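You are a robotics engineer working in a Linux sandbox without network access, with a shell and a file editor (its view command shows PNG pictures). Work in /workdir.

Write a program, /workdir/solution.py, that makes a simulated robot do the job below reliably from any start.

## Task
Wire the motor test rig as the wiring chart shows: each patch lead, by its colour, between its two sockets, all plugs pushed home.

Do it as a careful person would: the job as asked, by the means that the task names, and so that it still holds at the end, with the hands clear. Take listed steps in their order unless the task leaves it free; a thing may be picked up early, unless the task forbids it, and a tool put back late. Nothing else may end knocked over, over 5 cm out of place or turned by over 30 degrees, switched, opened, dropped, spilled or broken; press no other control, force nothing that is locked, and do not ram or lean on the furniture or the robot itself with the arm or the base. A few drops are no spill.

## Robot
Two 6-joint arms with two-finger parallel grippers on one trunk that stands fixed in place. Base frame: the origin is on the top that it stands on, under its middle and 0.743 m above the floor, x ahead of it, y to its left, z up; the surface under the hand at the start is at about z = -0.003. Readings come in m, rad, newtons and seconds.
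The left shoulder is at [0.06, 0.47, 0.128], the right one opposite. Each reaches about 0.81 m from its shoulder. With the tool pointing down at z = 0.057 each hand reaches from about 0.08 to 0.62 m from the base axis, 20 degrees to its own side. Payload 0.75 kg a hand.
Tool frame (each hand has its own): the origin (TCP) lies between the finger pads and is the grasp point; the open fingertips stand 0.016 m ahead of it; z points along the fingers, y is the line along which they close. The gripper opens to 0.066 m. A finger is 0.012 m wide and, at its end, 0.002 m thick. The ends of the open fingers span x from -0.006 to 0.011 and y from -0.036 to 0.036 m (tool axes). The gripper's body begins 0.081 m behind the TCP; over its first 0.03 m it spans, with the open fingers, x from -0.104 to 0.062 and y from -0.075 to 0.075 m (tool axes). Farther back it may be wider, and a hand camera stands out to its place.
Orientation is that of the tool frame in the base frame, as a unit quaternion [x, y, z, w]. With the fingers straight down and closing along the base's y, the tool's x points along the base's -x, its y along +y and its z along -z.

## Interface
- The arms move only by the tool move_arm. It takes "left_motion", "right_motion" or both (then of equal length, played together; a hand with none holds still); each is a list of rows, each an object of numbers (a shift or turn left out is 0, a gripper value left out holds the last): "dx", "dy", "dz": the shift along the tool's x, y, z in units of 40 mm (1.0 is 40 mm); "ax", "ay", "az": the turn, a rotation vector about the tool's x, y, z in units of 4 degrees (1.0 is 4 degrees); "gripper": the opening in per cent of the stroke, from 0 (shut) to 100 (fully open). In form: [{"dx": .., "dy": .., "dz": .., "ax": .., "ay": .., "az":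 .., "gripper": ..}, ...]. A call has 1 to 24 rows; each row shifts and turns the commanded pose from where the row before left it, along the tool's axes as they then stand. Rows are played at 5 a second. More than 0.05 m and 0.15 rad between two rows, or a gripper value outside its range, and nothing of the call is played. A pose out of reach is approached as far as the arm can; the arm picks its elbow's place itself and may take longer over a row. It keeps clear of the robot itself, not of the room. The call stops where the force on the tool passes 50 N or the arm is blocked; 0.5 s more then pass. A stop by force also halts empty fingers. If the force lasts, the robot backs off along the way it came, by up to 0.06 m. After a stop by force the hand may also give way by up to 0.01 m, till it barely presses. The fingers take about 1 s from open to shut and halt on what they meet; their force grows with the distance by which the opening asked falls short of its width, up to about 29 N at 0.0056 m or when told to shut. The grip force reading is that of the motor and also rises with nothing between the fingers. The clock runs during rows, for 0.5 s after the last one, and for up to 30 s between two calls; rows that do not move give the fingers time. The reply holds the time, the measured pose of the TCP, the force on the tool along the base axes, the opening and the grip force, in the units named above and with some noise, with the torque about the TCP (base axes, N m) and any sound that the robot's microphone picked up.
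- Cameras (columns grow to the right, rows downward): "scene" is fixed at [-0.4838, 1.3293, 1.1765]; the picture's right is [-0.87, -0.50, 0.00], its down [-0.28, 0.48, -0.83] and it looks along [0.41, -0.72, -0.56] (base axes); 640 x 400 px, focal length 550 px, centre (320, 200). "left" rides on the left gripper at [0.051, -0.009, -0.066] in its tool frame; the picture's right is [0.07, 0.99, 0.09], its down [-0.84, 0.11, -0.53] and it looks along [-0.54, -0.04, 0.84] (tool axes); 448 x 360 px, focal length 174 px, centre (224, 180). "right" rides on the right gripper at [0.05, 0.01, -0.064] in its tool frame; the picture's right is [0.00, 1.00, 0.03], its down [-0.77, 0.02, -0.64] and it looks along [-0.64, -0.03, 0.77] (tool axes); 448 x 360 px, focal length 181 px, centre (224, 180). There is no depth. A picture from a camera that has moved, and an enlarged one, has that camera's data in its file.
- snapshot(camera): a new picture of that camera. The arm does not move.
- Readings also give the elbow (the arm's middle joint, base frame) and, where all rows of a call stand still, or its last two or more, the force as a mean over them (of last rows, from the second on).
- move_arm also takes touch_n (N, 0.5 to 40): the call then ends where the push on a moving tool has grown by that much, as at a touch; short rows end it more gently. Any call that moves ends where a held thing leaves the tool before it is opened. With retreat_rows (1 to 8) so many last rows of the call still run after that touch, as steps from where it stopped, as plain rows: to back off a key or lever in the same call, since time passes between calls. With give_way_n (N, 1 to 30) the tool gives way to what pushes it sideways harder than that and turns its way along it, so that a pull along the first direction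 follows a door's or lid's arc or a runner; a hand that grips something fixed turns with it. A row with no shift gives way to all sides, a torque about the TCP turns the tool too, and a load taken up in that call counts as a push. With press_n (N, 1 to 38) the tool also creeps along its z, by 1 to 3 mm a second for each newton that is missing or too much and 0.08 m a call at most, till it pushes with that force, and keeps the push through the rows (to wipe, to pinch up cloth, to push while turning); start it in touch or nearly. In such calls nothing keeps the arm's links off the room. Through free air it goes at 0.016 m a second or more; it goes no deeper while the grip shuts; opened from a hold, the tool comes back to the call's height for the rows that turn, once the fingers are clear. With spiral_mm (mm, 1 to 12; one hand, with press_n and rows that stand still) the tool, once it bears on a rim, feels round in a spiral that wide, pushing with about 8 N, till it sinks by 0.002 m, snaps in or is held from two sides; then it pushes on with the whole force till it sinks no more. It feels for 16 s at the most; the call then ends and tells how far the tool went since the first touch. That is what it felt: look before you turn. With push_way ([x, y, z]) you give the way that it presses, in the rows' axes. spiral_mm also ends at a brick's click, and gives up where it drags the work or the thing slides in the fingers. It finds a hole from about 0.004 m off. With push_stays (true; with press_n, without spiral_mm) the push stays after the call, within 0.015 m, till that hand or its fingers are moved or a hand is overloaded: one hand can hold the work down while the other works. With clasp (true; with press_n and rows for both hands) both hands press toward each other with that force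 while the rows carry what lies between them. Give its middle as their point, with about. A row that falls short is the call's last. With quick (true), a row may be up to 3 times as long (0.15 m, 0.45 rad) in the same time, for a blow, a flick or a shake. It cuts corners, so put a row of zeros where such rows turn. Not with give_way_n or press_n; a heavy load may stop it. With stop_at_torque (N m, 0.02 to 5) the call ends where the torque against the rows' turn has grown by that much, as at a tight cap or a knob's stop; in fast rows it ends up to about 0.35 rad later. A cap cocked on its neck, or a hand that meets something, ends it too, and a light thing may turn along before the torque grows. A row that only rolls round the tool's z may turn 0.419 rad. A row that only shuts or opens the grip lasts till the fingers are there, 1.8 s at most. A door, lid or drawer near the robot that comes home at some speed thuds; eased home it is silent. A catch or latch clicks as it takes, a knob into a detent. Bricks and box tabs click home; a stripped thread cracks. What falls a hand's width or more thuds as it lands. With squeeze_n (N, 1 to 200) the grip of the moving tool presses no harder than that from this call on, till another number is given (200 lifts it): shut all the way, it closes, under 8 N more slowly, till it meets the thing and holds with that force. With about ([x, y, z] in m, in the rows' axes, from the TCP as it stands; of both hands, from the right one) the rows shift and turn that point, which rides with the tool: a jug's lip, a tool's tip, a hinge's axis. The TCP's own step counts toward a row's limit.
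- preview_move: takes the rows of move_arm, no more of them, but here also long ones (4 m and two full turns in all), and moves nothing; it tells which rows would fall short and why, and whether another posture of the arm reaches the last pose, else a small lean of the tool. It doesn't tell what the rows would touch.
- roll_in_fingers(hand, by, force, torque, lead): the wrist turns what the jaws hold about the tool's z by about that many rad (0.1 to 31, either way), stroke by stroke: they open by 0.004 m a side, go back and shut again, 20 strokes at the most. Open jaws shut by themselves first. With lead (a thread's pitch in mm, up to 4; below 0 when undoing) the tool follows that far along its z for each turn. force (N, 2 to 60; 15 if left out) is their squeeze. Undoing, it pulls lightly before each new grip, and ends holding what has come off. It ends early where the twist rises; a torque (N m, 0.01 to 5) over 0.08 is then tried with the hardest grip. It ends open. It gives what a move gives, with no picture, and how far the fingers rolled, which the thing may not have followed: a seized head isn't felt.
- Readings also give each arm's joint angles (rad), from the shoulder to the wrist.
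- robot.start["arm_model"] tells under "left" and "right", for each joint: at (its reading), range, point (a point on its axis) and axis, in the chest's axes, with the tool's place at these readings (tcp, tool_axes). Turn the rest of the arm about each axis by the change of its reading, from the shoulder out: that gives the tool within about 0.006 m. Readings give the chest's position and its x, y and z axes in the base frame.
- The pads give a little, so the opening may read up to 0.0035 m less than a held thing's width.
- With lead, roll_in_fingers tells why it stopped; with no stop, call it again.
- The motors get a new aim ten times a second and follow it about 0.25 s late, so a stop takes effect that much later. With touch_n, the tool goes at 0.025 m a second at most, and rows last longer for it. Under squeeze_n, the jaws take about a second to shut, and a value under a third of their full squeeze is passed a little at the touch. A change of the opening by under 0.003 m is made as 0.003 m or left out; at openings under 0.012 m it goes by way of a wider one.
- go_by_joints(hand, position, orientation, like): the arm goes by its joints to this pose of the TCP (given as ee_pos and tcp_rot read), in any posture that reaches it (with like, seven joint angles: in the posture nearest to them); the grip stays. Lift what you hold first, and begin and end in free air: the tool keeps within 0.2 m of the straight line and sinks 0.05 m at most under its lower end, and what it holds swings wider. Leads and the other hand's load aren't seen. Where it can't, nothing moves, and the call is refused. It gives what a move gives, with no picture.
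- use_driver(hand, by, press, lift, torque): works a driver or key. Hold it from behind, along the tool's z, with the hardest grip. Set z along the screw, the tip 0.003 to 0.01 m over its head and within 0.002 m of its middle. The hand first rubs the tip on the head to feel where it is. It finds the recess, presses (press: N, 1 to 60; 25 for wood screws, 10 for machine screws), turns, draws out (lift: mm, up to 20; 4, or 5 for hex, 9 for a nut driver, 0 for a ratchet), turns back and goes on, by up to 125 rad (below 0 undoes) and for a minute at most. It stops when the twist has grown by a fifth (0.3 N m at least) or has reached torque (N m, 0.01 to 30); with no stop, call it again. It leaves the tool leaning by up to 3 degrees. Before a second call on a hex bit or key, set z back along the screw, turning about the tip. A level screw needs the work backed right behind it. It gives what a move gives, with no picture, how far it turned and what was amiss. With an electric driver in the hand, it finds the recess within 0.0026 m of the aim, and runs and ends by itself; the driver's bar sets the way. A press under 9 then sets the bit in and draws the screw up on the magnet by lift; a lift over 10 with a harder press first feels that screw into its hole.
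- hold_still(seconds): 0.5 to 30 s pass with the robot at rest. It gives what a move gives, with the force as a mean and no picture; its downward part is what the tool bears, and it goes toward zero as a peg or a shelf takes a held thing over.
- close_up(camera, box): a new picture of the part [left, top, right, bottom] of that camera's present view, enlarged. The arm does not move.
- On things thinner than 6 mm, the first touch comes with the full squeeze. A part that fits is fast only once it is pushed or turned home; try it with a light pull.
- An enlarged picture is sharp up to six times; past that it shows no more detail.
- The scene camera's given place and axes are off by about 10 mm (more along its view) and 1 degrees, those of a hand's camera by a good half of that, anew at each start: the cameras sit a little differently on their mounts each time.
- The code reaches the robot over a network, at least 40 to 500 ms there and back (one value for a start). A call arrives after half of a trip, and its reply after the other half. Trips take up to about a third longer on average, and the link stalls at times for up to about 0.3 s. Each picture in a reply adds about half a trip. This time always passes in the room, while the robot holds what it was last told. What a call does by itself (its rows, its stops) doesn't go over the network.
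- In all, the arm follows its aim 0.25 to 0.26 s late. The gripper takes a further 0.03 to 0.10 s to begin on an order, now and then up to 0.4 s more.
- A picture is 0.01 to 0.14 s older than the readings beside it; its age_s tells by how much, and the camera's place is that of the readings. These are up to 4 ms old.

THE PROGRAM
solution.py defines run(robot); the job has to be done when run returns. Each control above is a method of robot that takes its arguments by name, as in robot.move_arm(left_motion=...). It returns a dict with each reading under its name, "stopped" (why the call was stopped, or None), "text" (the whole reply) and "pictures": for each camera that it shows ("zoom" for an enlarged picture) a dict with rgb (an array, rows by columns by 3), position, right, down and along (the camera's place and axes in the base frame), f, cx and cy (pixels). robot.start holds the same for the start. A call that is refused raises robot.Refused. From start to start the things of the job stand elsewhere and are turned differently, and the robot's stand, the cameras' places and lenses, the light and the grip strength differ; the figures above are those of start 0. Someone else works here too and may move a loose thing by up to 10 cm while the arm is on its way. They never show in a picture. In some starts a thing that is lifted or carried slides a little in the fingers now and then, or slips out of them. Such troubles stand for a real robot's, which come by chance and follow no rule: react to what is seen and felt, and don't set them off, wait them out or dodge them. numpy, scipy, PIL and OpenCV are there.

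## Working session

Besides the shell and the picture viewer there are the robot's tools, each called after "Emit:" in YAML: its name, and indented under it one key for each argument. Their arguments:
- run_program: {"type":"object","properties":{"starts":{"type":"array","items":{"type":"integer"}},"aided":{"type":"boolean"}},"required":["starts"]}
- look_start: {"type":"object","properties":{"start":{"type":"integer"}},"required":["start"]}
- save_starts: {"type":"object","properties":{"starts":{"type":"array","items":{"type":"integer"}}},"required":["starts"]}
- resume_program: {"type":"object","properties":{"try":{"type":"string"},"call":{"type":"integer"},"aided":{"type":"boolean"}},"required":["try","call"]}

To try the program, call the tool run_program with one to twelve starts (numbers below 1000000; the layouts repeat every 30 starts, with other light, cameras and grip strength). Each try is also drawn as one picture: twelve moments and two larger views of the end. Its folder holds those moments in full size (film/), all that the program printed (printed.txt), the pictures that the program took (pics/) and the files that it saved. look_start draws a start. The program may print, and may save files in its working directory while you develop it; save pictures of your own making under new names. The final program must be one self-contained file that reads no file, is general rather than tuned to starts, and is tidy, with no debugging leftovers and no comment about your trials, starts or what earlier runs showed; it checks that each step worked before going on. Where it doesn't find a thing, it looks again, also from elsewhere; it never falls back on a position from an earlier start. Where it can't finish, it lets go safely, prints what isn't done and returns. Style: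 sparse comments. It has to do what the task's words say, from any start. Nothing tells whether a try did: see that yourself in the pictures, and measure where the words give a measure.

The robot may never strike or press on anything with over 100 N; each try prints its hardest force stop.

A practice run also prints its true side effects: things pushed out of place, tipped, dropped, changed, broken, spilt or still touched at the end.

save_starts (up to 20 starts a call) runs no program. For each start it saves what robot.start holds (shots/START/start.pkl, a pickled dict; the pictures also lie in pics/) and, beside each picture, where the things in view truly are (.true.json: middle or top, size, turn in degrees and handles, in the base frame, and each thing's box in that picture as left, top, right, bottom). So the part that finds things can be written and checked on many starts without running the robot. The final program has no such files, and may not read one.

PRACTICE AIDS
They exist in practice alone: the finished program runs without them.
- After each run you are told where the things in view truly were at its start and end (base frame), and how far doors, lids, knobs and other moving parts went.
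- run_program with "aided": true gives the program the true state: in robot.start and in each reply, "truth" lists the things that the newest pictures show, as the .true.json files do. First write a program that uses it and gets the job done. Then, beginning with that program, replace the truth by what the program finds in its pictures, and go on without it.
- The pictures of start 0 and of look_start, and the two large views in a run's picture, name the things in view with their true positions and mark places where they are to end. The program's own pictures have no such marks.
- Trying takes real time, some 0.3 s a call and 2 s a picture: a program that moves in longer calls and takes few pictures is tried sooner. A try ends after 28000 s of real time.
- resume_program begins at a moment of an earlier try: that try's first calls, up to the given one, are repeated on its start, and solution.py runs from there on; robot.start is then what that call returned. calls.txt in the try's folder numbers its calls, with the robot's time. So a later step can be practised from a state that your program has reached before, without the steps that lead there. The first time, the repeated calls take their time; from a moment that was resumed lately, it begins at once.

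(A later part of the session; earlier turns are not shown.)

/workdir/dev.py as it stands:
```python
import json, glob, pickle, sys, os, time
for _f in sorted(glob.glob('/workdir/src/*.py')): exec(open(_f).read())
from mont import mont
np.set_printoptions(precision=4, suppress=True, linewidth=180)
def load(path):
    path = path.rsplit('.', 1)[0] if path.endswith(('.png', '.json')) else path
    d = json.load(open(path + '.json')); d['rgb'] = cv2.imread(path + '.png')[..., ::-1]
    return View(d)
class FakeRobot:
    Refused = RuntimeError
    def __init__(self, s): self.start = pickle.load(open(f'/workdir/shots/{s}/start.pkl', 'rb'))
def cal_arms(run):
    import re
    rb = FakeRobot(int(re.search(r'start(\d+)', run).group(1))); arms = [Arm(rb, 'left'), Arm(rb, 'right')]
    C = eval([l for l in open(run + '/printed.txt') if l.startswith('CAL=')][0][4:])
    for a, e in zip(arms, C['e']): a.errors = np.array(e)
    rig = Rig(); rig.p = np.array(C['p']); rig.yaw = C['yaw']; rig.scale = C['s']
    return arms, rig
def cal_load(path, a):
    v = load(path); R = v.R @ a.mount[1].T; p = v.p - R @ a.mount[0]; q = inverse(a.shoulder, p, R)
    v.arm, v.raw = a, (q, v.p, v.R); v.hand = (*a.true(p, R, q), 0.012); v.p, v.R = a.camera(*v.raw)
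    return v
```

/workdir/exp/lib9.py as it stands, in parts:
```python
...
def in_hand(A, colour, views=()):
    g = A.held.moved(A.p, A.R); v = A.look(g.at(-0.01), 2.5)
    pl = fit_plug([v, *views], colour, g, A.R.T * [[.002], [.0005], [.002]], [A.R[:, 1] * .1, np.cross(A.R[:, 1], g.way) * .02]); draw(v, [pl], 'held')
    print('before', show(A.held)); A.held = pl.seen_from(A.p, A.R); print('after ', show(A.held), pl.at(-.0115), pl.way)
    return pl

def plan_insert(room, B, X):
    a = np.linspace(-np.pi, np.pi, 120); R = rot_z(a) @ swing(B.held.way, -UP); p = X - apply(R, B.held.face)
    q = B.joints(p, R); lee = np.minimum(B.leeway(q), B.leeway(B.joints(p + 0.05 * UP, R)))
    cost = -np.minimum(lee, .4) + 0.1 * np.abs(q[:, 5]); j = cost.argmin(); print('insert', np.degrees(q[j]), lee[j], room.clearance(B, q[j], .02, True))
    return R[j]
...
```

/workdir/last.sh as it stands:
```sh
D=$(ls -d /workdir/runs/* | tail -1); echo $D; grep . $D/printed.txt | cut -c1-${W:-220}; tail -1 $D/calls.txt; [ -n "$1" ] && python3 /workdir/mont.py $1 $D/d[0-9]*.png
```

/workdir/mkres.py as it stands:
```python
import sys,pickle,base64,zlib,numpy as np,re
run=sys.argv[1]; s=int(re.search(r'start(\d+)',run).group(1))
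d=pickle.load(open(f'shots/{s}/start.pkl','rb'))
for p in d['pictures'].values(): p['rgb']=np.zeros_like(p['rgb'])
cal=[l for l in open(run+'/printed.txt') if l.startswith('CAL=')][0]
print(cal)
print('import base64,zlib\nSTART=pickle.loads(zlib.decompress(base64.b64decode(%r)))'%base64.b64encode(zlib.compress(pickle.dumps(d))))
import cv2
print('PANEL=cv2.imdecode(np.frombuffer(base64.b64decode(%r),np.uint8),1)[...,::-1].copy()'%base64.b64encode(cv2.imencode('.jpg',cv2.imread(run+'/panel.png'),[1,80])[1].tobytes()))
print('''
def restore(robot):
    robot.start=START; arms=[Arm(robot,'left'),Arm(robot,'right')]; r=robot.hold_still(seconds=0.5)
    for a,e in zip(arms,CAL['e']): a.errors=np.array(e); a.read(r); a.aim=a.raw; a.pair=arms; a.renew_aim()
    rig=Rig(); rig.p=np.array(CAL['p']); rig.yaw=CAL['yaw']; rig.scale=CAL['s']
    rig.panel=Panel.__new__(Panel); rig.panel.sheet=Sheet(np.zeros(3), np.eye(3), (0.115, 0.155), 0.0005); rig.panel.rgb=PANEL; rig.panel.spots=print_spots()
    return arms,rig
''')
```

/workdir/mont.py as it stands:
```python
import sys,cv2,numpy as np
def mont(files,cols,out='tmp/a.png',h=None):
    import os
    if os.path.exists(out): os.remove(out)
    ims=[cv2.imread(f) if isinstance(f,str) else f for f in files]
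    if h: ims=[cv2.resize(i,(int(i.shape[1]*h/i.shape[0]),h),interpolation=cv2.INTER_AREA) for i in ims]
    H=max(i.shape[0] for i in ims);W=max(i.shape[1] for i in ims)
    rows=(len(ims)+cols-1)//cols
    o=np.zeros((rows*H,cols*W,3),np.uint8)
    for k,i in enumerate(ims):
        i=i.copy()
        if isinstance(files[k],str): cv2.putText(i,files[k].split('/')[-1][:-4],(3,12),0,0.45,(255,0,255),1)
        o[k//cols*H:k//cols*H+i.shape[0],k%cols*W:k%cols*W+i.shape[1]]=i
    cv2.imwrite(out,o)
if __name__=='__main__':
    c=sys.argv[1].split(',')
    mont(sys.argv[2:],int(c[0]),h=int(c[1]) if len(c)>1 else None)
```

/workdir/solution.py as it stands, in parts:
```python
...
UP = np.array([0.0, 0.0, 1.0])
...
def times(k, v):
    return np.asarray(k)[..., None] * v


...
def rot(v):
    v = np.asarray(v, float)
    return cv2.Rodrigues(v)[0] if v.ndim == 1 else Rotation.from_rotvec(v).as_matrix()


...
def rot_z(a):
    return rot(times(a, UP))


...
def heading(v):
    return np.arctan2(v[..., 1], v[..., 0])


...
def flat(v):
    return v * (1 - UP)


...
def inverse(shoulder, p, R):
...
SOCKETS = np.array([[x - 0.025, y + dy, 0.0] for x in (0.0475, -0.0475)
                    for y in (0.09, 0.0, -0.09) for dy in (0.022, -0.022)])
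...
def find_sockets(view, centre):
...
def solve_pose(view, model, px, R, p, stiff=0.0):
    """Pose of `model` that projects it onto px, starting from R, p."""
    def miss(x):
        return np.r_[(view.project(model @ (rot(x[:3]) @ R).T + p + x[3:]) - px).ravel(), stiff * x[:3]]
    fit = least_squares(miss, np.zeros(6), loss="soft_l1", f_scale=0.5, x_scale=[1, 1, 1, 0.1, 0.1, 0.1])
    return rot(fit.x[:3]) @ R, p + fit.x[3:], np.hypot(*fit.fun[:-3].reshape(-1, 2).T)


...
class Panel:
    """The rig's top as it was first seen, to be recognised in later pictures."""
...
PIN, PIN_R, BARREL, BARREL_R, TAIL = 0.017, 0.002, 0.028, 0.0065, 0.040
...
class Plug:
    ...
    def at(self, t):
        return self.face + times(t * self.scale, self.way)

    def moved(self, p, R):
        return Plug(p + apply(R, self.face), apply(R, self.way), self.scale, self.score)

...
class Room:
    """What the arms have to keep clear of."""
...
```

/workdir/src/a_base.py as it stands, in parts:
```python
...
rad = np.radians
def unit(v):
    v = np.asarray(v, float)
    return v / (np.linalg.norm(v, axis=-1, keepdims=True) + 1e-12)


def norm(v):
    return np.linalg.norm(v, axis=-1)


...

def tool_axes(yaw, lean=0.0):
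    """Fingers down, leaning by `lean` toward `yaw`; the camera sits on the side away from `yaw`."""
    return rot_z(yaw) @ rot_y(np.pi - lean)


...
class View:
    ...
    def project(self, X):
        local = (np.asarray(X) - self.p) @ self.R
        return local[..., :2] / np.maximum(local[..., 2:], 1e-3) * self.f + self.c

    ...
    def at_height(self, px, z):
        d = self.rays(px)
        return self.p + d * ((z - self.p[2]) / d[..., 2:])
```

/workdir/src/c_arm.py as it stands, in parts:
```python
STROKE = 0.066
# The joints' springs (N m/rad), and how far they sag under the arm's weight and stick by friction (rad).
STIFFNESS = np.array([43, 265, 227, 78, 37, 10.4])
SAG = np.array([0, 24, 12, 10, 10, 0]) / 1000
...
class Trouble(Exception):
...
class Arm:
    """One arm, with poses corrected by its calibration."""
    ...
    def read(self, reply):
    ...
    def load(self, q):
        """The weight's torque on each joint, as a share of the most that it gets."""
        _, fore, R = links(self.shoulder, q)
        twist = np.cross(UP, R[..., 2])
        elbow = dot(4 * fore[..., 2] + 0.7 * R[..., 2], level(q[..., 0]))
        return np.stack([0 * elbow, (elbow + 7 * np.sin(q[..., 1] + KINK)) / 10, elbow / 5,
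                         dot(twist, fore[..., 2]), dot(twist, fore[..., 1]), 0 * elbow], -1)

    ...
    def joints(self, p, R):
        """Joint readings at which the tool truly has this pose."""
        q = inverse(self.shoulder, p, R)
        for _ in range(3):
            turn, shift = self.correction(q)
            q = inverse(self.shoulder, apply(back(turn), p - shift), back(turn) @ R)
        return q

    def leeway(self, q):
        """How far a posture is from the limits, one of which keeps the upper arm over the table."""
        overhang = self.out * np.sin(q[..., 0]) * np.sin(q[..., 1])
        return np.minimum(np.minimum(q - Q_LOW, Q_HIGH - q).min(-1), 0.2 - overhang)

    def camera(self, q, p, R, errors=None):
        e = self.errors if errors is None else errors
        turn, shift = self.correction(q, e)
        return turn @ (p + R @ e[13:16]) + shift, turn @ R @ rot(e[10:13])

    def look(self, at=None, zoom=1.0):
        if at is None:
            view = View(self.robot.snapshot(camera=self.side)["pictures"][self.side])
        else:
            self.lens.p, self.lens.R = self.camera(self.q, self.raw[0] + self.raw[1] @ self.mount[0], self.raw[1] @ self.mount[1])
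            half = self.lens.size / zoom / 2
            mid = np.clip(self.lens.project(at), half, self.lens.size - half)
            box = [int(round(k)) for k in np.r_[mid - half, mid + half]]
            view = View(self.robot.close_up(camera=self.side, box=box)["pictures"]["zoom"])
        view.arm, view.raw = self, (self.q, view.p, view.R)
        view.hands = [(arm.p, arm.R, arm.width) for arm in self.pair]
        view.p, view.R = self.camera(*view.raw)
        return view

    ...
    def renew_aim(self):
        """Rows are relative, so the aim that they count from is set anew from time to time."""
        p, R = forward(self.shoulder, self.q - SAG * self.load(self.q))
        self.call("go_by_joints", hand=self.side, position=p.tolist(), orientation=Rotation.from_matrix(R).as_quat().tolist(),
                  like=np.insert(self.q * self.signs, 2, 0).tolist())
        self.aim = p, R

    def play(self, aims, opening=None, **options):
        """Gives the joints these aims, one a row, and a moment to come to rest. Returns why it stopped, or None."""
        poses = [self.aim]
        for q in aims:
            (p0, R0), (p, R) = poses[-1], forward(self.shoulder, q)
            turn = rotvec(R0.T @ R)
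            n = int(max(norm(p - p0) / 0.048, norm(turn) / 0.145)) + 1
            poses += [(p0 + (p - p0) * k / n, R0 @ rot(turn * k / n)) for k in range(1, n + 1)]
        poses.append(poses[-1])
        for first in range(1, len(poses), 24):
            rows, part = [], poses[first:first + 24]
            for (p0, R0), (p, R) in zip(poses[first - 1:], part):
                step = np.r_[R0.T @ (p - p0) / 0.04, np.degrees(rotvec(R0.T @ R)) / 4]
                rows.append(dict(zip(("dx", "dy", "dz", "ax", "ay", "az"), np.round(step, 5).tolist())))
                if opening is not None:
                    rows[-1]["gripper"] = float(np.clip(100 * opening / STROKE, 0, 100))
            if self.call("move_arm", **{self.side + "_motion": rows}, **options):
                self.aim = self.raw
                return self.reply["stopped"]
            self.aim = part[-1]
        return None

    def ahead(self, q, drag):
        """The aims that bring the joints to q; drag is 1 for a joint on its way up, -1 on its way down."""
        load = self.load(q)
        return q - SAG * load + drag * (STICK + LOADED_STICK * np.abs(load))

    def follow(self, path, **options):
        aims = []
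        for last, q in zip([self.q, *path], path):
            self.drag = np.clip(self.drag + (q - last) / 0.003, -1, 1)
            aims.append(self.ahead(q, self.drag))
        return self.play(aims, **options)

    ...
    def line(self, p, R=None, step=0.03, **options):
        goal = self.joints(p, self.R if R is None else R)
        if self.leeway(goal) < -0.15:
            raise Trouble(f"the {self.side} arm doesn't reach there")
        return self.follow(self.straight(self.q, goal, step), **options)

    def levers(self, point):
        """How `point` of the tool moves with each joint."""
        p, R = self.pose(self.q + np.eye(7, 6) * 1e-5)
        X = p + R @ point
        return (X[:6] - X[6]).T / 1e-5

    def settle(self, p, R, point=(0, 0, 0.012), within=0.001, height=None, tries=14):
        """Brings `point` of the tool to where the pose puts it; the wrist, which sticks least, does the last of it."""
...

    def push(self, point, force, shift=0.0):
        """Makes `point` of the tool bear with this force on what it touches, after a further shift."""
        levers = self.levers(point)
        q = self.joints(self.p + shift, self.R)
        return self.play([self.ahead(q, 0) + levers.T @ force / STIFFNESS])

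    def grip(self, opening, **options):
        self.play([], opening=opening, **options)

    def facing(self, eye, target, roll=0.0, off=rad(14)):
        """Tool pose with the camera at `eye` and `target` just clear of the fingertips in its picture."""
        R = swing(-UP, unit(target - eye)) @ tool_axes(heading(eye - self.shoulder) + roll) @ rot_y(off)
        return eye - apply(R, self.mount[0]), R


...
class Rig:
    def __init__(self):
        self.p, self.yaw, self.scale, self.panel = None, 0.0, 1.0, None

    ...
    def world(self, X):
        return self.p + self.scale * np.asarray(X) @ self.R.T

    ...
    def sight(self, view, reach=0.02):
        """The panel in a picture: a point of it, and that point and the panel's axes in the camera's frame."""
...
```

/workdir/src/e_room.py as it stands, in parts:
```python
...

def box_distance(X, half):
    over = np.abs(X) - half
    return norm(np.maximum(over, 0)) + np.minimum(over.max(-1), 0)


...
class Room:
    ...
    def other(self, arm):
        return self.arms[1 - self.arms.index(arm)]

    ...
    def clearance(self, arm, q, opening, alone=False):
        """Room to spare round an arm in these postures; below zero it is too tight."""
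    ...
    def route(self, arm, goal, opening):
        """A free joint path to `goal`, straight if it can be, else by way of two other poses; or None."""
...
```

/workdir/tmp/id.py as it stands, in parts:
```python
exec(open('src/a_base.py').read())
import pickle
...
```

View /workdir/tmp/a.png

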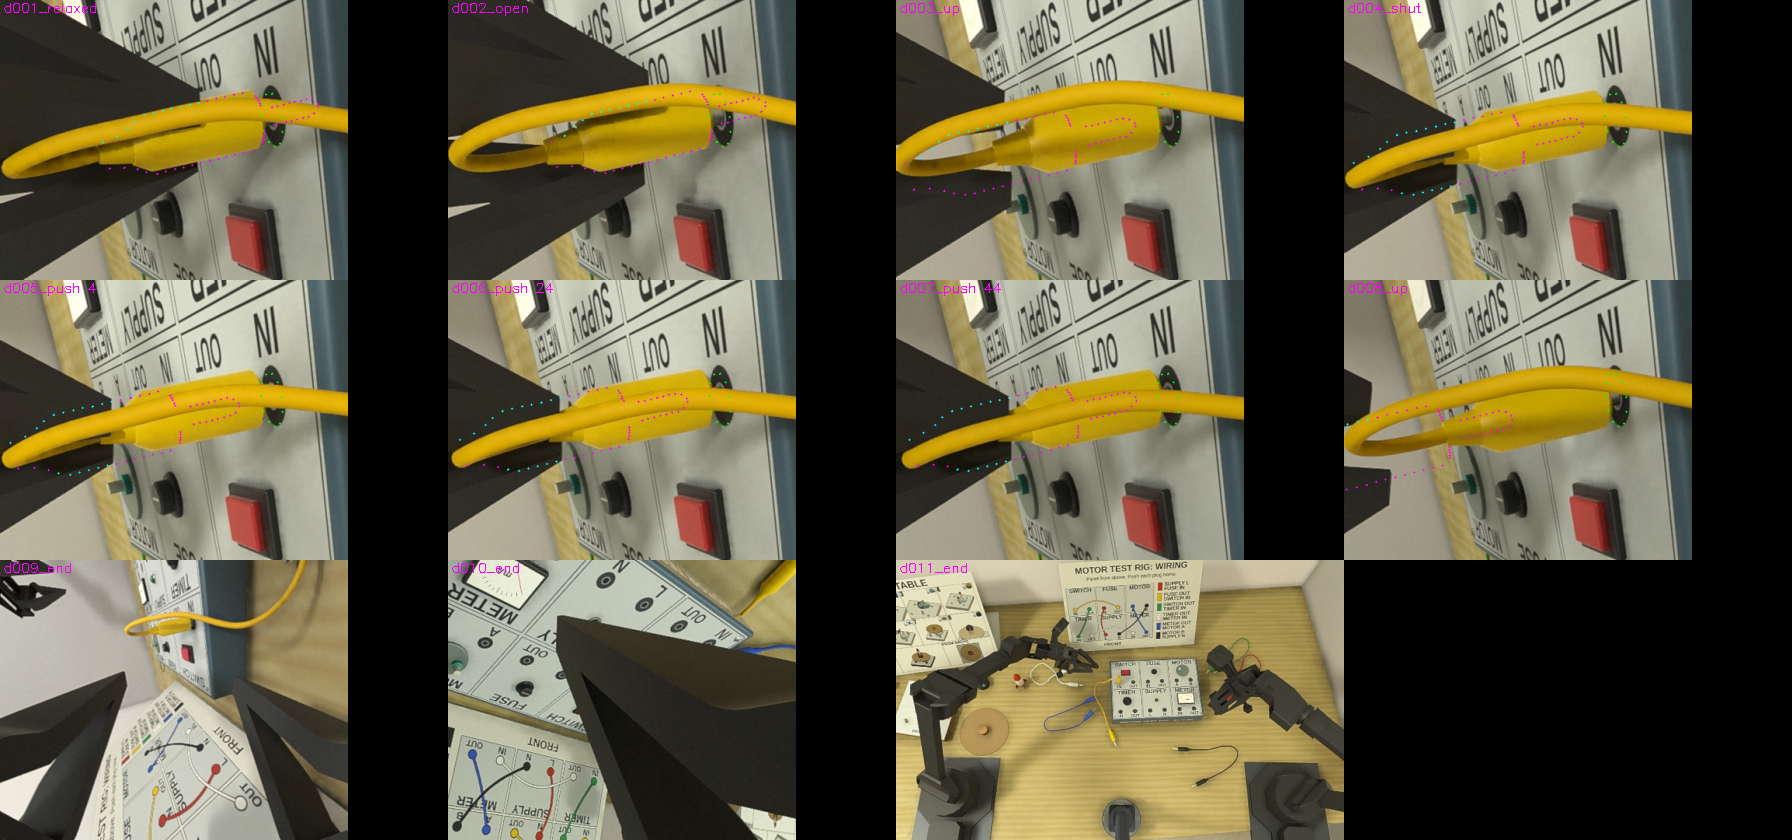

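```bash
cd /workdir && sed -i 's/STIFFNESS = np.array(\[43, 265, 227, 78, 37, 10.4\])/STIFFNESS = np.array([43, 240, 220, 78, 60, 10.4])/' src/c_arm.py && cat > exp/e16.py <<'E'
def main(robot):
    (A, B), rig = restore(robot); s = rig.scale; room = Room([A, B], rig); c = 'yellow'
    B.held = Plug([0.0086, 0.0002, 0.0297], [0.327, 0.0, 0.9447], s)
    X = rig.world(SOCKETS[0]); R = plan_insert(room, B, X); tip = B.held.at(PIN); p = X - R @ tip
    np.set_printoptions(precision=1); Rr = rot_z(heading(X - B.shoulder))
    def both(tag, pic=True):
        pl = B.held.moved(B.p, B.R); r = B.reply
        print(tag, 'tip-X', 1000 * (pl.at(PIN) - X) @ Rr, np.degrees(pl.way @ Rr)[:2], 'F', B.force @ Rr, 'lead', 1000 * (inverse(B.shoulder, *B.aim) - inverse(B.shoulder, *B.raw) + SAG * B.load(B.q)), r['stopped'], [l for l in r['text'].split('\n') if not l.startswith(('left', 'right', 'chest', 'time'))])
        return 'snap' in r['text']
    for name, rad_a, tilt_a, twist_a in (('all', .0015, 0.015, 0), ('radial', .002, 0, 0), ('twist', 0, 0, .1), ('none', 0, 0, 0)):
        B.line(p + UP * 0.01, R); B.settle(p + UP * 0.003, R, tip, 0.0007, 0.0015)
        B.line(B.p - UP * 0.008, step=0.002); both('hop ' + name); print('call', robot.n)
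        if B.held.moved(B.p, B.R).at(PIN)[2] > X[2] - 0.0015: continue
        mouth = B.held.moved(B.p, B.R).at(PIN)
        for F in list(range(4, 30, 2)):
            t = np.arange(1, 9) * np.pi / 4
            Rs = rot(times(tilt_a * np.sin(t), Rr[:, 0]) + times(tilt_a * np.sin(2 * t), Rr[:, 1]) + times(twist_a * np.sin(t), UP)) @ R
            T = flat(mouth) + UP * B.held.moved(B.p, B.R).at(PIN)[2]
            q = B.joints(T - Rs @ tip + times(rad_a * np.sin(3 * t if tilt_a else t), Rr[:, 0]), Rs)
            B.play(B.ahead(q, np.array([0, 1, 0, 0, 0, 0])) + B.levers(tip).T @ (-F * UP) / STIFFNESS)
            if both('push %d' % F): break
        for F in range(4, 30, 3):
            q = B.joints(flat(mouth) + UP * B.held.moved(B.p, B.R).at(PIN)[2] - Rs @ tip + times(.0015 * np.sin(t), Rr[:, 0]), Rs)
            B.play(B.ahead(q, np.array([0, -1, 0, 0, 0, 0])) + B.levers(tip).T @ (F * UP) / STIFFNESS)
            if B.held.moved(B.p, B.R).at(PIN)[2] > X[2]: both('pull %d' % F); break
        pl = B.held.moved(B.p, B.R); in_hand(B, c, [A.look(pl.face, 4)]); tip = B.held.at(PIN); R = plan_insert(room, B, X); p = X - R @ tip
E
cat src/*.py exp/common.py exp/lib9.py exp/e16.py > solution.py; python3 mkres.py runs/011_start11 >> solution.py
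```

```text
(no output)
```

Emit:
resume_program:
  try: "runs/021_start11"
  call: 203
  aided: true

```text
start 11: the program ran to its end; ended at 335 s after 51 calls; force stops 0; side effects: rig yellow lead b is still touched; rig yellow lead is still touched; picture: runs/024_start11/film.png
truly, at the start (base frame, m): red patch lead middle [0.469, -0.402, -0.001]; red banana plug middle [0.416, -0.371, 0.001], turned 25.0 degrees; red banana plug middle [0.373, -0.335, 0.002], turned 54.0 degrees; yellow patch lead middle [0.189, 0.143, -0.003]; yellow banana plug middle [0.136, 0.06, 0.0], turned -22.0 degrees; yellow banana plug middle [0.173, 0.047, 0.0], turned -20.0 degrees; green patch lead middle [0.533, -0.371, -0.003]; green banana plug middle [0.467, -0.315, 0.0], turned 30.0 degrees; green banana plug middle [0.472, -0.286, 0.0], turned 43.0 degrees; white patch lead middle [0.438, 0.248, -0.003]; white banana plug middle [0.452, 0.188, 0.0], turned 25.0 degrees; white banana plug middle [0.405, 0.155, 0.0], turned -5.0 degrees; blue patch lead middle [0.289, 0.183, -0.003]; blue banana plug middle [0.308, 0.101, 0.0], turned 50.0 degrees; blue banana plug middle [0.357, 0.099, 0.0], turned 30.0 degrees; black patch lead middle [0.18, -0.291, -0.003]
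truly, at the end (base frame, m): red patch lead middle [0.469, -0.402, -0.001]; red banana plug middle [0.416, -0.371, 0.001], turned 25.0 degrees; red banana plug middle [0.373, -0.335, 0.002], turned 54.0 degrees; yellow patch lead middle [0.36, 0.055, 0.041]; yellow banana plug middle [0.233, 0.031, 0.001], turned 112.0 degrees; yellow banana plug middle [0.4, 0.014, 0.067], turned 26.0 degrees; green patch lead middle [0.533, -0.371, -0.003]; green banana plug middle [0.467, -0.315, 0.0], turned 30.0 degrees; green banana plug middle [0.472, -0.286, 0.0], turned 43.0 degrees; white patch lead middle [0.438, 0.248, -0.003]; white banana plug middle [0.452, 0.188, 0.0], turned 25.0 degrees; white banana plug middle [0.405, 0.155, 0.0], turned -5.0 degrees; blue patch lead middle [0.289, 0.183, -0.003]; blue banana plug middle [0.308, 0.101, 0.0], turned 50.0 degrees; blue banana plug middle [0.357, 0.099, 0.0], turned 30.0 degrees; black patch lead middle [0.18, -0.291, -0.003]
```

```bash
cd /workdir && sh last.sh 4,280 | tr -s ' '
```

```text
/workdir/runs/024_start11
insert [55.3622 37.3941 66.2596 -0.4873 56.3497 0.1348] 0.49877259827097276 0.0033297555213185497
hop all tip-X [-0.5 0.5 -3.9] [-0.4 -0. ] F [-0.3 -0.7 3.4] lead [ 0.4 13.8 6.6 -2. -3.5 2.3] None []
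call 7
push 4 tip-X [ -1.1 0.4 -10.6] [-0.2 -0.2] F [-9.2 0.6 0.5] lead [-1. 15.8 -4.2 3.2 18. 0.8] None []
push 6 tip-X [ -0. 0.5 -11.5] [ 0.2 -0.2] F [-8.4 0.3 4.3] lead [-1.8 27.4 5.2 5.6 14.5 -3.9] None []
push 8 tip-X [ 0. 0.5 -11.8] [ 0.1 -0.4] F [-7.6 -0.6 8.1] lead [-3.6 31.1 13.2 11. 11.4 -9.8] None []
push 10 tip-X [ 0.1 0.7 -12.4] [ 0.1 -0.1] F [-6.1 0.5 9.9] lead [-1.4 35.2 16.9 3.7 13.9 -1.4] None []
push 12 tip-X [ 0.2 0.8 -12.9] [ 0.2 -0.3] F [-6.7 -1.1 13.7] lead [-3. 41.7 17.2 7.9 19.5 -4.2] None []
push 14 tip-X [ -0.2 0.8 -13.3] [ 0.1 -0.3] F [-6.7 0.9 15.2] lead [-2.8 46.5 21.4 8. 19. -5.9] None []
push 16 tip-X [ -0.3 0.5 -15.8] [-0.2 -0.2] F [-6.4 -0.6 15.3] lead [-2.1 44.6 31.1 7.9 15.6 -8.2] None ['heard: snap']
pull 22 tip-X [ 6.7 -0.9 0.5] [ 1.6 -0.1] F [ 8.6 -0.7 -17. ] lead [ 0.8 -67.6 -27.8 2.8 -6.3 -7.3] None []
before face [ 8.6 0.2 29.7] beta 19.1 wy 0.000 score 0.00
after face [ 9.3 0.3 30. ] beta 17.2 wy 0.006 score 0.56 [0.4 0. 0.1] [ 0. 0.1 -1. ]
insert [55.5 39.1 62.6 -1. 60.2 1. ] 0.42738165510070203 0.0030303608458029543
hop radial tip-X [ 1.8 -0.2 -0.3] [0.4 0.7] F [1.5 0.3 7.3] lead [ 0.5 16.2 13.5 -0.6 -3.5 1.9] None []
call 34
hop twist tip-X [ 1.2 0.1 -0.1] [0.4 0.7] F [-6.9 1.1 4.9] lead [ 0.9 19.9 5.5 -2.1 -1.3 0.3] None []
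call 40
hop none tip-X [ 0. -0.5 -0.2] [-0.4 0. ] F [-10.2 -0.2 5.5] lead [ -1.8 17.8 16. 1.1 -12.7 -0.6] None []
call 51
254 334.5 s move_arm
```

View /workdir/runs/024_start11/d001_held.png

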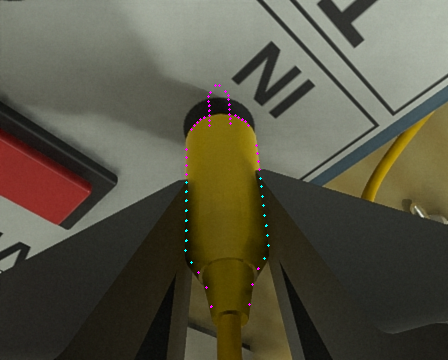

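```bash
cd /workdir && python3 - <<'E'
s=open('src/c_arm.py').read()
a=s.index('    def look'); b=s.index('        view.arm, view.raw')
s=s[:a]+'''    def look(self, points=None):
        """A picture from the hand's camera, enlarged to just hold `points`."""
        if points is None:
            view = View(self.robot.snapshot(camera=self.side)["pictures"][self.side])
        else:
            self.lens.p, self.lens.R = self.camera(self.q, self.raw[0] + self.raw[1] @ self.mount[0], self.raw[1] @ self.mount[1])
            size = self.lens.size
            px = np.clip(self.lens.project(points), 0, size)
            half = size * np.clip((np.ptp(px, axis=0) / size).max(), 1 / 6, 0.99) / 2
            mid = np.clip((px.min(0) + px.max(0)) / 2, half, size - half)
            box = [int(round(k)) for k in np.r_[mid - half, mid + half]]
            view = View(self.robot.close_up(camera=self.side, box=box)["pictures"]["zoom"])
'''+s[b:]
a=s.index('    def push'); b=s.index('    def grip')
s=s[:a]+s[b:]
s=s.replace('''                self.aim = self.raw
                return self.reply["stopped"]
            self.aim = part[-1]
        return None
''','''                why, self.aim = self.reply["stopped"], self.raw
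                raise Trouble(f"the {self.side} arm was stopped: {why}")
            self.aim = part[-1]
''').replace(' Returns why it stopped, or None."""','"""').replace("        return self.play(aims","        self.play(aims").replace("        return self.follow(self","        self.follow(self")
open('src/c_arm.py','w').write(s)
s=open('src/a_base.py').read()
s=s.replace('''def tool_axes''','''def patch(centre, half):
    """The corners of a box round `centre`."""
    return centre + half * (np.indices((2, 2, 2)).reshape(3, -1).T * 2 - 1)


def tool_axes''')
open('src/a_base.py','w').write(s)
s=open('src/e_room.py').read()
s+='''
    def travel(self, arm, goals, cost=0.0, opening=None):
        """Takes the arm to the cheapest of these postures to which there is a way, and tells which."""
        goals = np.atleast_2d(goals)
        cost = cost + np.zeros(len(goals))
        for k in np.argsort(cost)[:8]:
            path = self.route(arm, goals[k], max(arm.width, opening or 0)) if np.isfinite(cost[k]) else None
            if path is not None:
                arm.follow(path, opening=opening)
                return k
        raise Trouble(f"no free way for the {arm.side} arm")

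    def park(self, arm):
        spots = np.array([[x, y * arm.out, z] for z in (0.24, 0.3) for y in (0.26, 0.32) for x in (0.29, 0.33)])
        self.travel(arm, arm.joints(spots, tool_axes(heading(spots - arm.shoulder))), np.arange(len(spots)))
        arm.renew_aim()

    def view(self, arm, points, way=UP, near=0.14, far=0.42):
        """Takes the camera to where it sees all of `points`, best from the direction `way`, and looks."""
        n, mid = 3000, points.mean(0)
        ways, far = unit(unit(way) + self.rng.normal(0, 0.3, (n, 3))), self.rng.uniform(near, far, n)
        eyes = mid + times(far, ways)
        p, R = arm.facing(eyes, mid, self.rng.uniform(-1.8, 1.8, n), rad(self.rng.uniform(7, 17, n)))
        q = arm.joints(p, R)
        rays = (points - eyes[:, None]) @ R
        seen = rays @ arm.mount[1]
        outside = (np.abs(seen[..., :2] / seen[..., 2:]) - arm.lens.size / 2 / arm.lens.f).max((1, 2))
        behind_fingers = (-0.48 - rays[..., 0] / rays[..., 2]).max(1)
        cost = (8 * np.maximum(outside, 0) + 8 * np.maximum(behind_fingers, 0) + norm(ways - unit(way))
                + 3 * far + 0.08 * norm(q - arm.q) + barred(arm.leeway(q) - 0.05))
        best = np.argsort(cost)[:300]
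        self.travel(arm, q[best], cost[best] + barred(self.clearance(arm, q[best], STROKE) - 0.012), STROKE)
        return arm.look(points)
'''
s=s.replace('''def box_distance''','''def barred(spare):
    return np.where(spare < 0, np.inf, 0.0)


def box_distance''')
open('src/e_room.py','w').write(s)
E
cat > src/f_job.py <<'E'


# Camera places round the rig from which an arm is calibrated: ahead, toward its own side, up, and the hand's roll.
STATIONS = ((-0.02, 0.06, 0.24, 0.8), (-0.14, 0.05, 0.19, 2.0), (-0.15, 0.16, 0.2, 0.9), (-0.07, 0.2, 0.15, 0.0),
            (0.02, 0.17, 0.22, -0.7), (-0.03, 0.14, 0.24, -2.0), (-0.12, 0.08, 0.17, -1.0), (-0.06, 0.09, 0.14, 0.2))


class Job:
    def __init__(self, robot):
        self.arms = self.left, self.right = [Arm(robot, "left"), Arm(robot, "right")]
        self.left.pair = self.right.pair = self.arms
        self.rig = Rig()
        self.room = Room(self.arms, self.rig)
        self.rng = self.room.rng

    def nearer(self, X):
        return min(self.arms, key=lambda arm: norm(X - arm.shoulder))

    def find_rig(self):
        rig, room = self.rig, self.room
        for arm in (self.right, self.left):
            for x, y in ((0.32, -0.06), (0.39, -0.06), (0.25, -0.06), (0.32, 0.08), (0.32, -0.2), (0.46, 0.0)):
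                guess = np.array([x, y, 0.04])
                view = room.view(arm, patch(guess, (0.11, 0.24, 0)))
                px = find_sockets(view, guess)
                if px is None:
                    continue
                R, p, _ = solve_pose(view, SOCKETS, px, np.eye(3), guess)
                view = room.view(arm, p + patch(0, (0.105, 0.145, 0)) @ R.T)
                px = find_sockets(view, p)
                if px is None:
                    continue
                R, p, _ = solve_pose(view, SOCKETS, px, np.eye(3), p)
                quarters = [arm.look(p + patch(mid, (0.05, 0.07, 0)) @ R.T) for mid in patch(0, (0.048, 0.068, 0))[::2]]
                rig.panel, rig.yaw = Panel([view] + quarters, R, p), heading(R[:, 0])
                rig.p = view.at_height(view.project(p), guess[2])
                rig.scale = norm(rig.p - view.p) / norm(p - view.p)
                return arm
            room.park(arm)
        raise Trouble("the rig wasn't found")

    def calibrate(self, first):
        rig, room, sightings = self.rig, self.room, []
        for _ in range(3):
            for arm in (first, room.other(first)):
                for ahead, aside, up, roll in STATIONS:
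                    shift = self.rng.normal(0, 0.04, (300, 3))
                    q = arm.joints(*arm.facing(rig.p + (ahead, aside * arm.out, up) + shift, rig.p, roll * arm.out))
                    cost = norm(shift) + barred(arm.leeway(q) - 0.05) + barred(room.clearance(arm, q, STROKE) - 0.015)
                    if np.isfinite(cost).any():
                        room.travel(arm, q, cost)
                        sightings += filter(None, [rig.sight(arm.look(), 0.06)])
                room.park(arm)
            if all(sum(s[0].arm is arm for s in sightings) >= 6 for arm in self.arms):
                if calibrate(self.arms, sightings, rig) < 0.001:
                    return
        raise Trouble("the arms couldn't be calibrated on the rig")

    def prepare(self):
        for arm in self.arms:
            arm.renew_aim()
            arm.line(arm.p + UP * max(0.27 - arm.p[2], 0))
        for arm in self.arms:
            self.room.park(arm)
        self.calibrate(self.find_rig())
E
sed -i 's/self.p, self.yaw, self.scale, self.panel = None, 0.0, 1.0, None/self.p, self.yaw, self.scale, self.panel = np.array([0.3, 0.0, 0.04]), 0.0, 1.0, None/' src/c_arm.py
cat > exp/e17.py <<'E'
def main(robot):
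    job = Job(robot); job.prepare(); rig, room = job.rig, job.room
    print('CAL=', repr(dict(e=[a.errors.round(5).tolist() for a in job.arms], p=rig.p.round(5).tolist(), yaw=float(rig.yaw), s=float(rig.scale))), '#', robot.n, job.left.reply['time_s'])
    cv2.imwrite('panel.png', rig.panel.rgb[..., ::-1]); data = []
    def keep(v, tag, X): data.append(dict(tag=tag, X=X, truth=robot.last['truth'], **{k: getattr(v, k) for k in ('rgb', 'R', 'p', 'f', 'c', 'size', 'hands')}))
    for arm in job.arms:
        pts = rig.world(np.array([[0.14, 0.24, -0.02], [0.14, -0.24, -0.02], [0.27, 0.24, 0.18], [0.27, -0.24, 0.18]]))
        keep(room.view(arm, pts, rig.R @ (-0.8, 0, 0.6)), 'chart', pts.mean(0))
        for y in ((0.2, 0.05) if arm.out > 0 else (-0.1, -0.24, -0.38)):
            for x in (0.12, 0.29, 0.46):
                X = np.array([x, y, rig.table])
                try: keep(room.view(arm, patch(X, (0.1, 0.09, 0))), 'survey', X)
                except Trouble as e: print(X, e)
        room.park(arm)
    pickle.dump(data, open('views.pkl', 'wb'))
E
cat src/*.py exp/common.py exp/e17.py > solution.py
```

```text
(no output)
```

Emit:
run_program:
  starts: [3,5,8,9]
  aided: true

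```text
start 3: the program ran to its end; ended at 1 s after 1 calls; force stops 0; side effects: none; picture: runs/025_start3/film.png
truly, at the start (base frame, m): red patch lead middle [0.33, -0.356, 0.001]; red banana plug middle [0.311, -0.252, 0.005], turned 6.0 degrees; red banana plug middle [0.347, -0.267, 0.005], turned 11.0 degrees; yellow patch lead middle [0.134, 0.083, 0.001]; yellow banana plug middle [0.158, 0.0, 0.005], turned 42.0 degrees; yellow banana plug middle [0.209, 0.003, 0.005], turned 43.0 degrees; green patch lead middle [0.404, -0.348, 0.001]; green banana plug middle [0.369, -0.232, 0.005], turned 3.0 degrees; green banana plug middle [0.432, -0.292, 0.005], turned 40.0 degrees; white patch lead middle [0.408, 0.288, 0.001]; white banana plug middle [0.35, 0.208, 0.005], turned -44.0 degrees; white banana plug middle [0.397, 0.193, 0.005], turned -21.0 degrees; blue patch lead middle [0.255, 0.294, 0.001]; blue banana plug middle [0.298, 0.195, 0.005], turned 37.0 degrees; blue banana plug middle [0.283, 0.244, 0.006], turned -34.0 degrees; black patch lead middle [0.092, -0.222, 0.001]
truly, at the end (base frame, m): red patch lead middle [0.33, -0.356, 0.001]; red banana plug middle [0.311, -0.252, 0.005], turned 6.0 degrees; red banana plug middle [0.347, -0.267, 0.005], turned 11.0 degrees; yellow patch lead middle [0.134, 0.083, 0.001]; yellow banana plug middle [0.158, 0.0, 0.005], turned 42.0 degrees; yellow banana plug middle [0.209, 0.003, 0.005], turned 43.0 degrees; green patch lead middle [0.404, -0.348, 0.001]; green banana plug middle [0.369, -0.232, 0.005], turned 3.0 degrees; green banana plug middle [0.432, -0.292, 0.005], turned 40.0 degrees; white patch lead middle [0.408, 0.288, 0.001]; white banana plug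 middle [0.35, 0.208, 0.005], turned -44.0 degrees; white banana plug middle [0.397, 0.193, 0.005], turned -21.0 degrees; blue patch lead middle [0.255, 0.294, 0.001]; blue banana plug middle [0.298, 0.195, 0.005], turned 37.0 degrees; blue banana plug middle [0.283, 0.244, 0.006], turned -34.0 degrees; black patch lead middle [0.092, -0.222, 0.001]

start 5: the program ran to its end; ended at 1 s after 1 calls; force stops 0; side effects: none; picture: runs/025_start5/film.png
truly, at the start (base frame, m): red patch lead middle [0.413, -0.302, -0.005]; red banana plug middle [0.351, -0.209, -0.002], turned 23.0 degrees; red banana plug middle [0.459, -0.211, -0.002], turned -5.0 degrees; yellow patch lead middle [0.238, 0.262, -0.005]; yellow banana plug middle [0.171, 0.191, -0.002], turned -31.0 degrees; yellow banana plug middle [0.207, 0.169, -0.002], turned -31.0 degrees; green patch lead middle [0.444, -0.318, -0.005]; green banana plug middle [0.443, -0.222, -0.002], turned -13.0 degrees; green banana plug middle [0.484, -0.228, -0.002], turned -8.0 degrees; white patch lead middle [0.422, 0.278, -0.005]; white banana plug middle [0.444, 0.179, -0.002], turned 20.0 degrees; white banana plug middle [0.468, 0.2, -0.002], turned 28.0 degrees; blue patch lead middle [0.389, 0.275, -0.002]; blue banana plug middle [0.331, 0.188, -0.002], turned -35.0 degrees; blue banana plug middle [0.319, 0.233, -0.002], turned -63.0 degrees; black patch lead middle [0.218, -0.3, -0.002]
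truly, at the end (base frame, m): red patch lead middle [0.413, -0.302, -0.005]; red banana plug middle [0.351, -0.209, -0.002], turned 23.0 degrees; red banana plug middle [0.459, -0.211, -0.002], turned -5.0 degrees; yellow patch lead middle [0.238, 0.262, -0.005]; yellow banana plug middle [0.171, 0.191, -0.002], turned -31.0 degrees; yellow banana plug middle [0.207, 0.169, -0.002], turned -31.0 degrees; green patch lead middle [0.444, -0.318, -0.005]; green banana plug middle [0.443, -0.222, -0.002], turned -13.0 degrees; green banana plug middle [0.484, -0.228, -0.002], turned -8.0 degrees; white patch lead middle [0.422, 0.278, -0.005]; white banana plug middle [0.444, 0.179, -0.002], turned 20.0 degrees; white banana plug middle [0.468, 0.2, -0.002], turned 28.0 degrees; blue patch lead middle [0.389, 0.275, -0.002]; blue banana plug middle [0.331, 0.188, -0.002], turned -35.0 degrees; blue banana plug middle [0.319, 0.233, -0.002], turned -63.0 degrees; black patch lead middle [0.218, -0.3, -0.002]

start 8: the program ran to its end; ended at 1 s after 1 calls; force stops 0; side effects: none; picture: runs/025_start8/film.png
truly, at the start (base frame, m): red patch lead middle [0.359, -0.414, 0.001]; red banana plug middle [0.327, -0.332, 0.004], turned -18.0 degrees; red banana plug middle [0.39, -0.309, 0.004], turned 0.0 degrees; yellow patch lead middle [0.344, 0.268, 0.0]; yellow banana plug middle [0.271, 0.202, 0.004], turned -36.0 degrees; yellow banana plug middle [0.305, 0.177, 0.004], turned -36.0 degrees; green patch lead middle [0.525, -0.317, 0.004]; green banana plug middle [0.464, -0.228, 0.004], turned 30.0 degrees; green banana plug middle [0.459, -0.293, 0.004], turned 87.0 degrees; white patch lead middle [0.456, 0.232, 0.0]; white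 banana plug middle [0.466, 0.113, 0.004], turned 7.0 degrees; white banana plug middle [0.485, 0.172, 0.004], turned 10.0 degrees; blue patch lead middle [0.409, 0.256, 0.002]; blue banana plug middle [0.394, 0.166, 0.004], turned 9.0 degrees; blue banana plug middle [0.415, 0.155, 0.004], turned -2.0 degrees; black patch lead middle [0.255, -0.383, 0.0]
truly, at the end (base frame, m): red patch lead middle [0.359, -0.414, 0.001]; red banana plug middle [0.327, -0.332, 0.004], turned -18.0 degrees; red banana plug middle [0.39, -0.309, 0.004], turned 0.0 degrees; yellow patch lead middle [0.344, 0.268, 0.0]; yellow banana plug middle [0.271, 0.202, 0.004], turned -36.0 degrees; yellow banana plug middle [0.305, 0.177, 0.004], turned -36.0 degrees; green patch lead middle [0.525, -0.317, 0.004]; green banana plug middle [0.464, -0.228, 0.004], turned 30.0 degrees; green banana plug middle [0.459, -0.293, 0.004], turned 87.0 degrees; white patch lead middle [0.456, 0.232, 0.0]; white banana plug middle [0.466, 0.113, 0.004], turned 7.0 degrees; white banana plug middle [0.485, 0.172, 0.004], turned 10.0 degrees; blue patch lead middle [0.409, 0.256, 0.002]; blue banana plug middle [0.394, 0.166, 0.004], turned 9.0 degrees; blue banana plug middle [0.415, 0.155, 0.004], turned -2.0 degrees; black patch lead middle [0.255, -0.383, 0.0]

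start 9: the program ran to its end; ended at 1 s after 1 calls; force stops 0; side effects: none; picture: runs/025_start9/film.png
truly, at the start (base frame, m): red patch lead middle [0.266, -0.336, 0.002]; red banana plug middle [0.238, -0.219, 0.005], turned 8.0 degrees; red banana plug middle [0.293, -0.269, 0.005], turned 3.0 degrees; yellow patch lead middle [0.199, 0.286, 0.002]; yellow banana plug middle [0.136, 0.199, 0.005], turned -29.0 degrees; green patch lead middle [0.441, -0.32, 0.002]; green banana plug middle [0.356, -0.274, 0.005], turned 59.0 degrees; green banana plug middle [0.396, -0.228, 0.005], turned 34.0 degrees; white patch lead middle [0.356, 0.241, 0.002]; white banana plug middle [0.309, 0.126, 0.005], turned -34.0 degrees; white banana plug middle [0.434, 0.195, 0.005], turned 21.0 degrees; blue patch lead middle [0.332, 0.274, 0.003]; blue banana plug middle [0.26, 0.213, 0.005], turned -43.0 degrees; blue banana plug middle [0.273, 0.196, 0.005], turned -44.0 degrees; black patch lead middle [0.103, -0.246, 0.002]; motor test rig middle [0.258, -0.034, 0.029], turned -93.0 degrees
truly, at the end (base frame, m): red patch lead middle [0.266, -0.336, 0.002]; red banana plug middle [0.238, -0.219, 0.005], turned 8.0 degrees; red banana plug middle [0.293, -0.269, 0.005], turned 3.0 degrees; yellow patch lead middle [0.199, 0.286, 0.002]; yellow banana plug middle [0.136, 0.199, 0.005], turned -29.0 degrees; green patch lead middle [0.441, -0.32, 0.002]; green banana plug middle [0.356, -0.274, 0.005], turned 59.0 degrees; green banana plug middle [0.396, -0.228, 0.005], turned 34.0 degrees; white patch lead middle [0.356, 0.241, 0.002]; white banana plug middle [0.309, 0.126, 0.005], turned -34.0 degrees; white banana plug middle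 [0.434, 0.195, 0.005], turned 21.0 degrees; blue patch lead middle [0.332, 0.274, 0.003]; blue banana plug middle [0.26, 0.213, 0.005], turned -43.0 degrees; blue banana plug middle [0.273, 0.196, 0.005], turned -44.0 degrees; black patch lead middle [0.103, -0.246, 0.002]; motor test rig middle [0.258, -0.034, 0.029], turned -93.0 degrees
```

```bash
cd /workdir && for d in runs/025*; do grep . $d/printed.txt | sed "s/'e'.*'p'//" | cut -c1-200; done; cat >> dev.py <<'E'
def views(run, name='views.pkl'):
    out = []
    for d in pickle.load(open(run + '/' + name, 'rb')):
        v = View.__new__(View); v.__dict__.update(d); out.append(v)
    return out
E
./py - <<'E'
from dev import *
ims=[]
for r in sorted(glob.glob('runs/025*')):
    V=views(r); ims+=[V[k].rgb[...,::-1] for k in (0,7,3,11)]
mont(ims,4,h=290)
E
```

```text
Traceback (most recent call last):
  File "solution.py", line 917, in run
    try: main(Spy(robot))
         ~~~~^^^^^^^^^^^^
  File "solution.py", line 939, in main
    job = Job(robot); job.prepare(); rig, room = job.rig, job.room
                      ~~~~~~~~~~~^^
  File "solution.py", line 867, in prepare
    arm.line(arm.p + UP * max(0.27 - arm.p[2], 0))
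    ~~~~~~~~^^^^^^^^^^^^^^^^^^^^^^^^^^^^^^^^^^^^^^
  File "solution.py", line 453, in line
    raise Trouble(f"the {self.side} arm doesn't reach there")
<run_path>.Trouble: the left arm doesn't reach there
Traceback (most recent call last):
  File "solution.py", line 917, in run
    try: main(Spy(robot))
         ~~~~^^^^^^^^^^^^
  File "solution.py", line 939, in main
    job = Job(robot); job.prepare(); rig, room = job.rig, job.room
                      ~~~~~~~~~~~^^
  File "solution.py", line 867, in prepare
    arm.line(arm.p + UP * max(0.27 - arm.p[2], 0))
    ~~~~~~~~^^^^^^^^^^^^^^^^^^^^^^^^^^^^^^^^^^^^^^
  File "solution.py", line 453, in line
    raise Trouble(f"the {self.side} arm doesn't reach there")
<run_path>.Trouble: the left arm doesn't reach there
Traceback (most recent call last):
  File "solution.py", line 917, in run
    try: main(Spy(robot))
         ~~~~^^^^^^^^^^^^
  File "solution.py", line 939, in main
    job = Job(robot); job.prepare(); rig, room = job.rig, job.room
                      ~~~~~~~~~~~^^
  File "solution.py", line 867, in prepare
    arm.line(arm.p + UP * max(0.27 - arm.p[2], 0))
    ~~~~~~~~^^^^^^^^^^^^^^^^^^^^^^^^^^^^^^^^^^^^^^
  File "solution.py", line 453, in line
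    raise Trouble(f"the {self.side} arm doesn't reach there")
<run_path>.Trouble: the left arm doesn't reach there
Traceback (most recent call last):
  File "solution.py", line 917, in run
    try: main(Spy(robot))
         ~~~~^^^^^^^^^^^^
  File "solution.py", line 939, in main
    job = Job(robot); job.prepare(); rig, room = job.rig, job.room
                      ~~~~~~~~~~~^^
  File "solution.py", line 867, in prepare
    arm.line(arm.p + UP * max(0.27 - arm.p[2], 0))
    ~~~~~~~~^^^^^^^^^^^^^^^^^^^^^^^^^^^^^^^^^^^^^^
  File "solution.py", line 453, in line
    raise Trouble(f"the {self.side} arm doesn't reach there")
<run_path>.Trouble: the left arm doesn't reach thereTraceback (most recent call last):
  File "<stdin>", line 4, in <module>
  File "/workdir/dev.py", line 25, in views
    for d in pickle.load(open(run + '/' + name, 'rb')):
                         ~~~~^^^^^^^^^^^^^^^^^^^^^^^^
FileNotFoundError: [Errno 2] No such file or directory: 'runs/025_start3/views.pkl'
```

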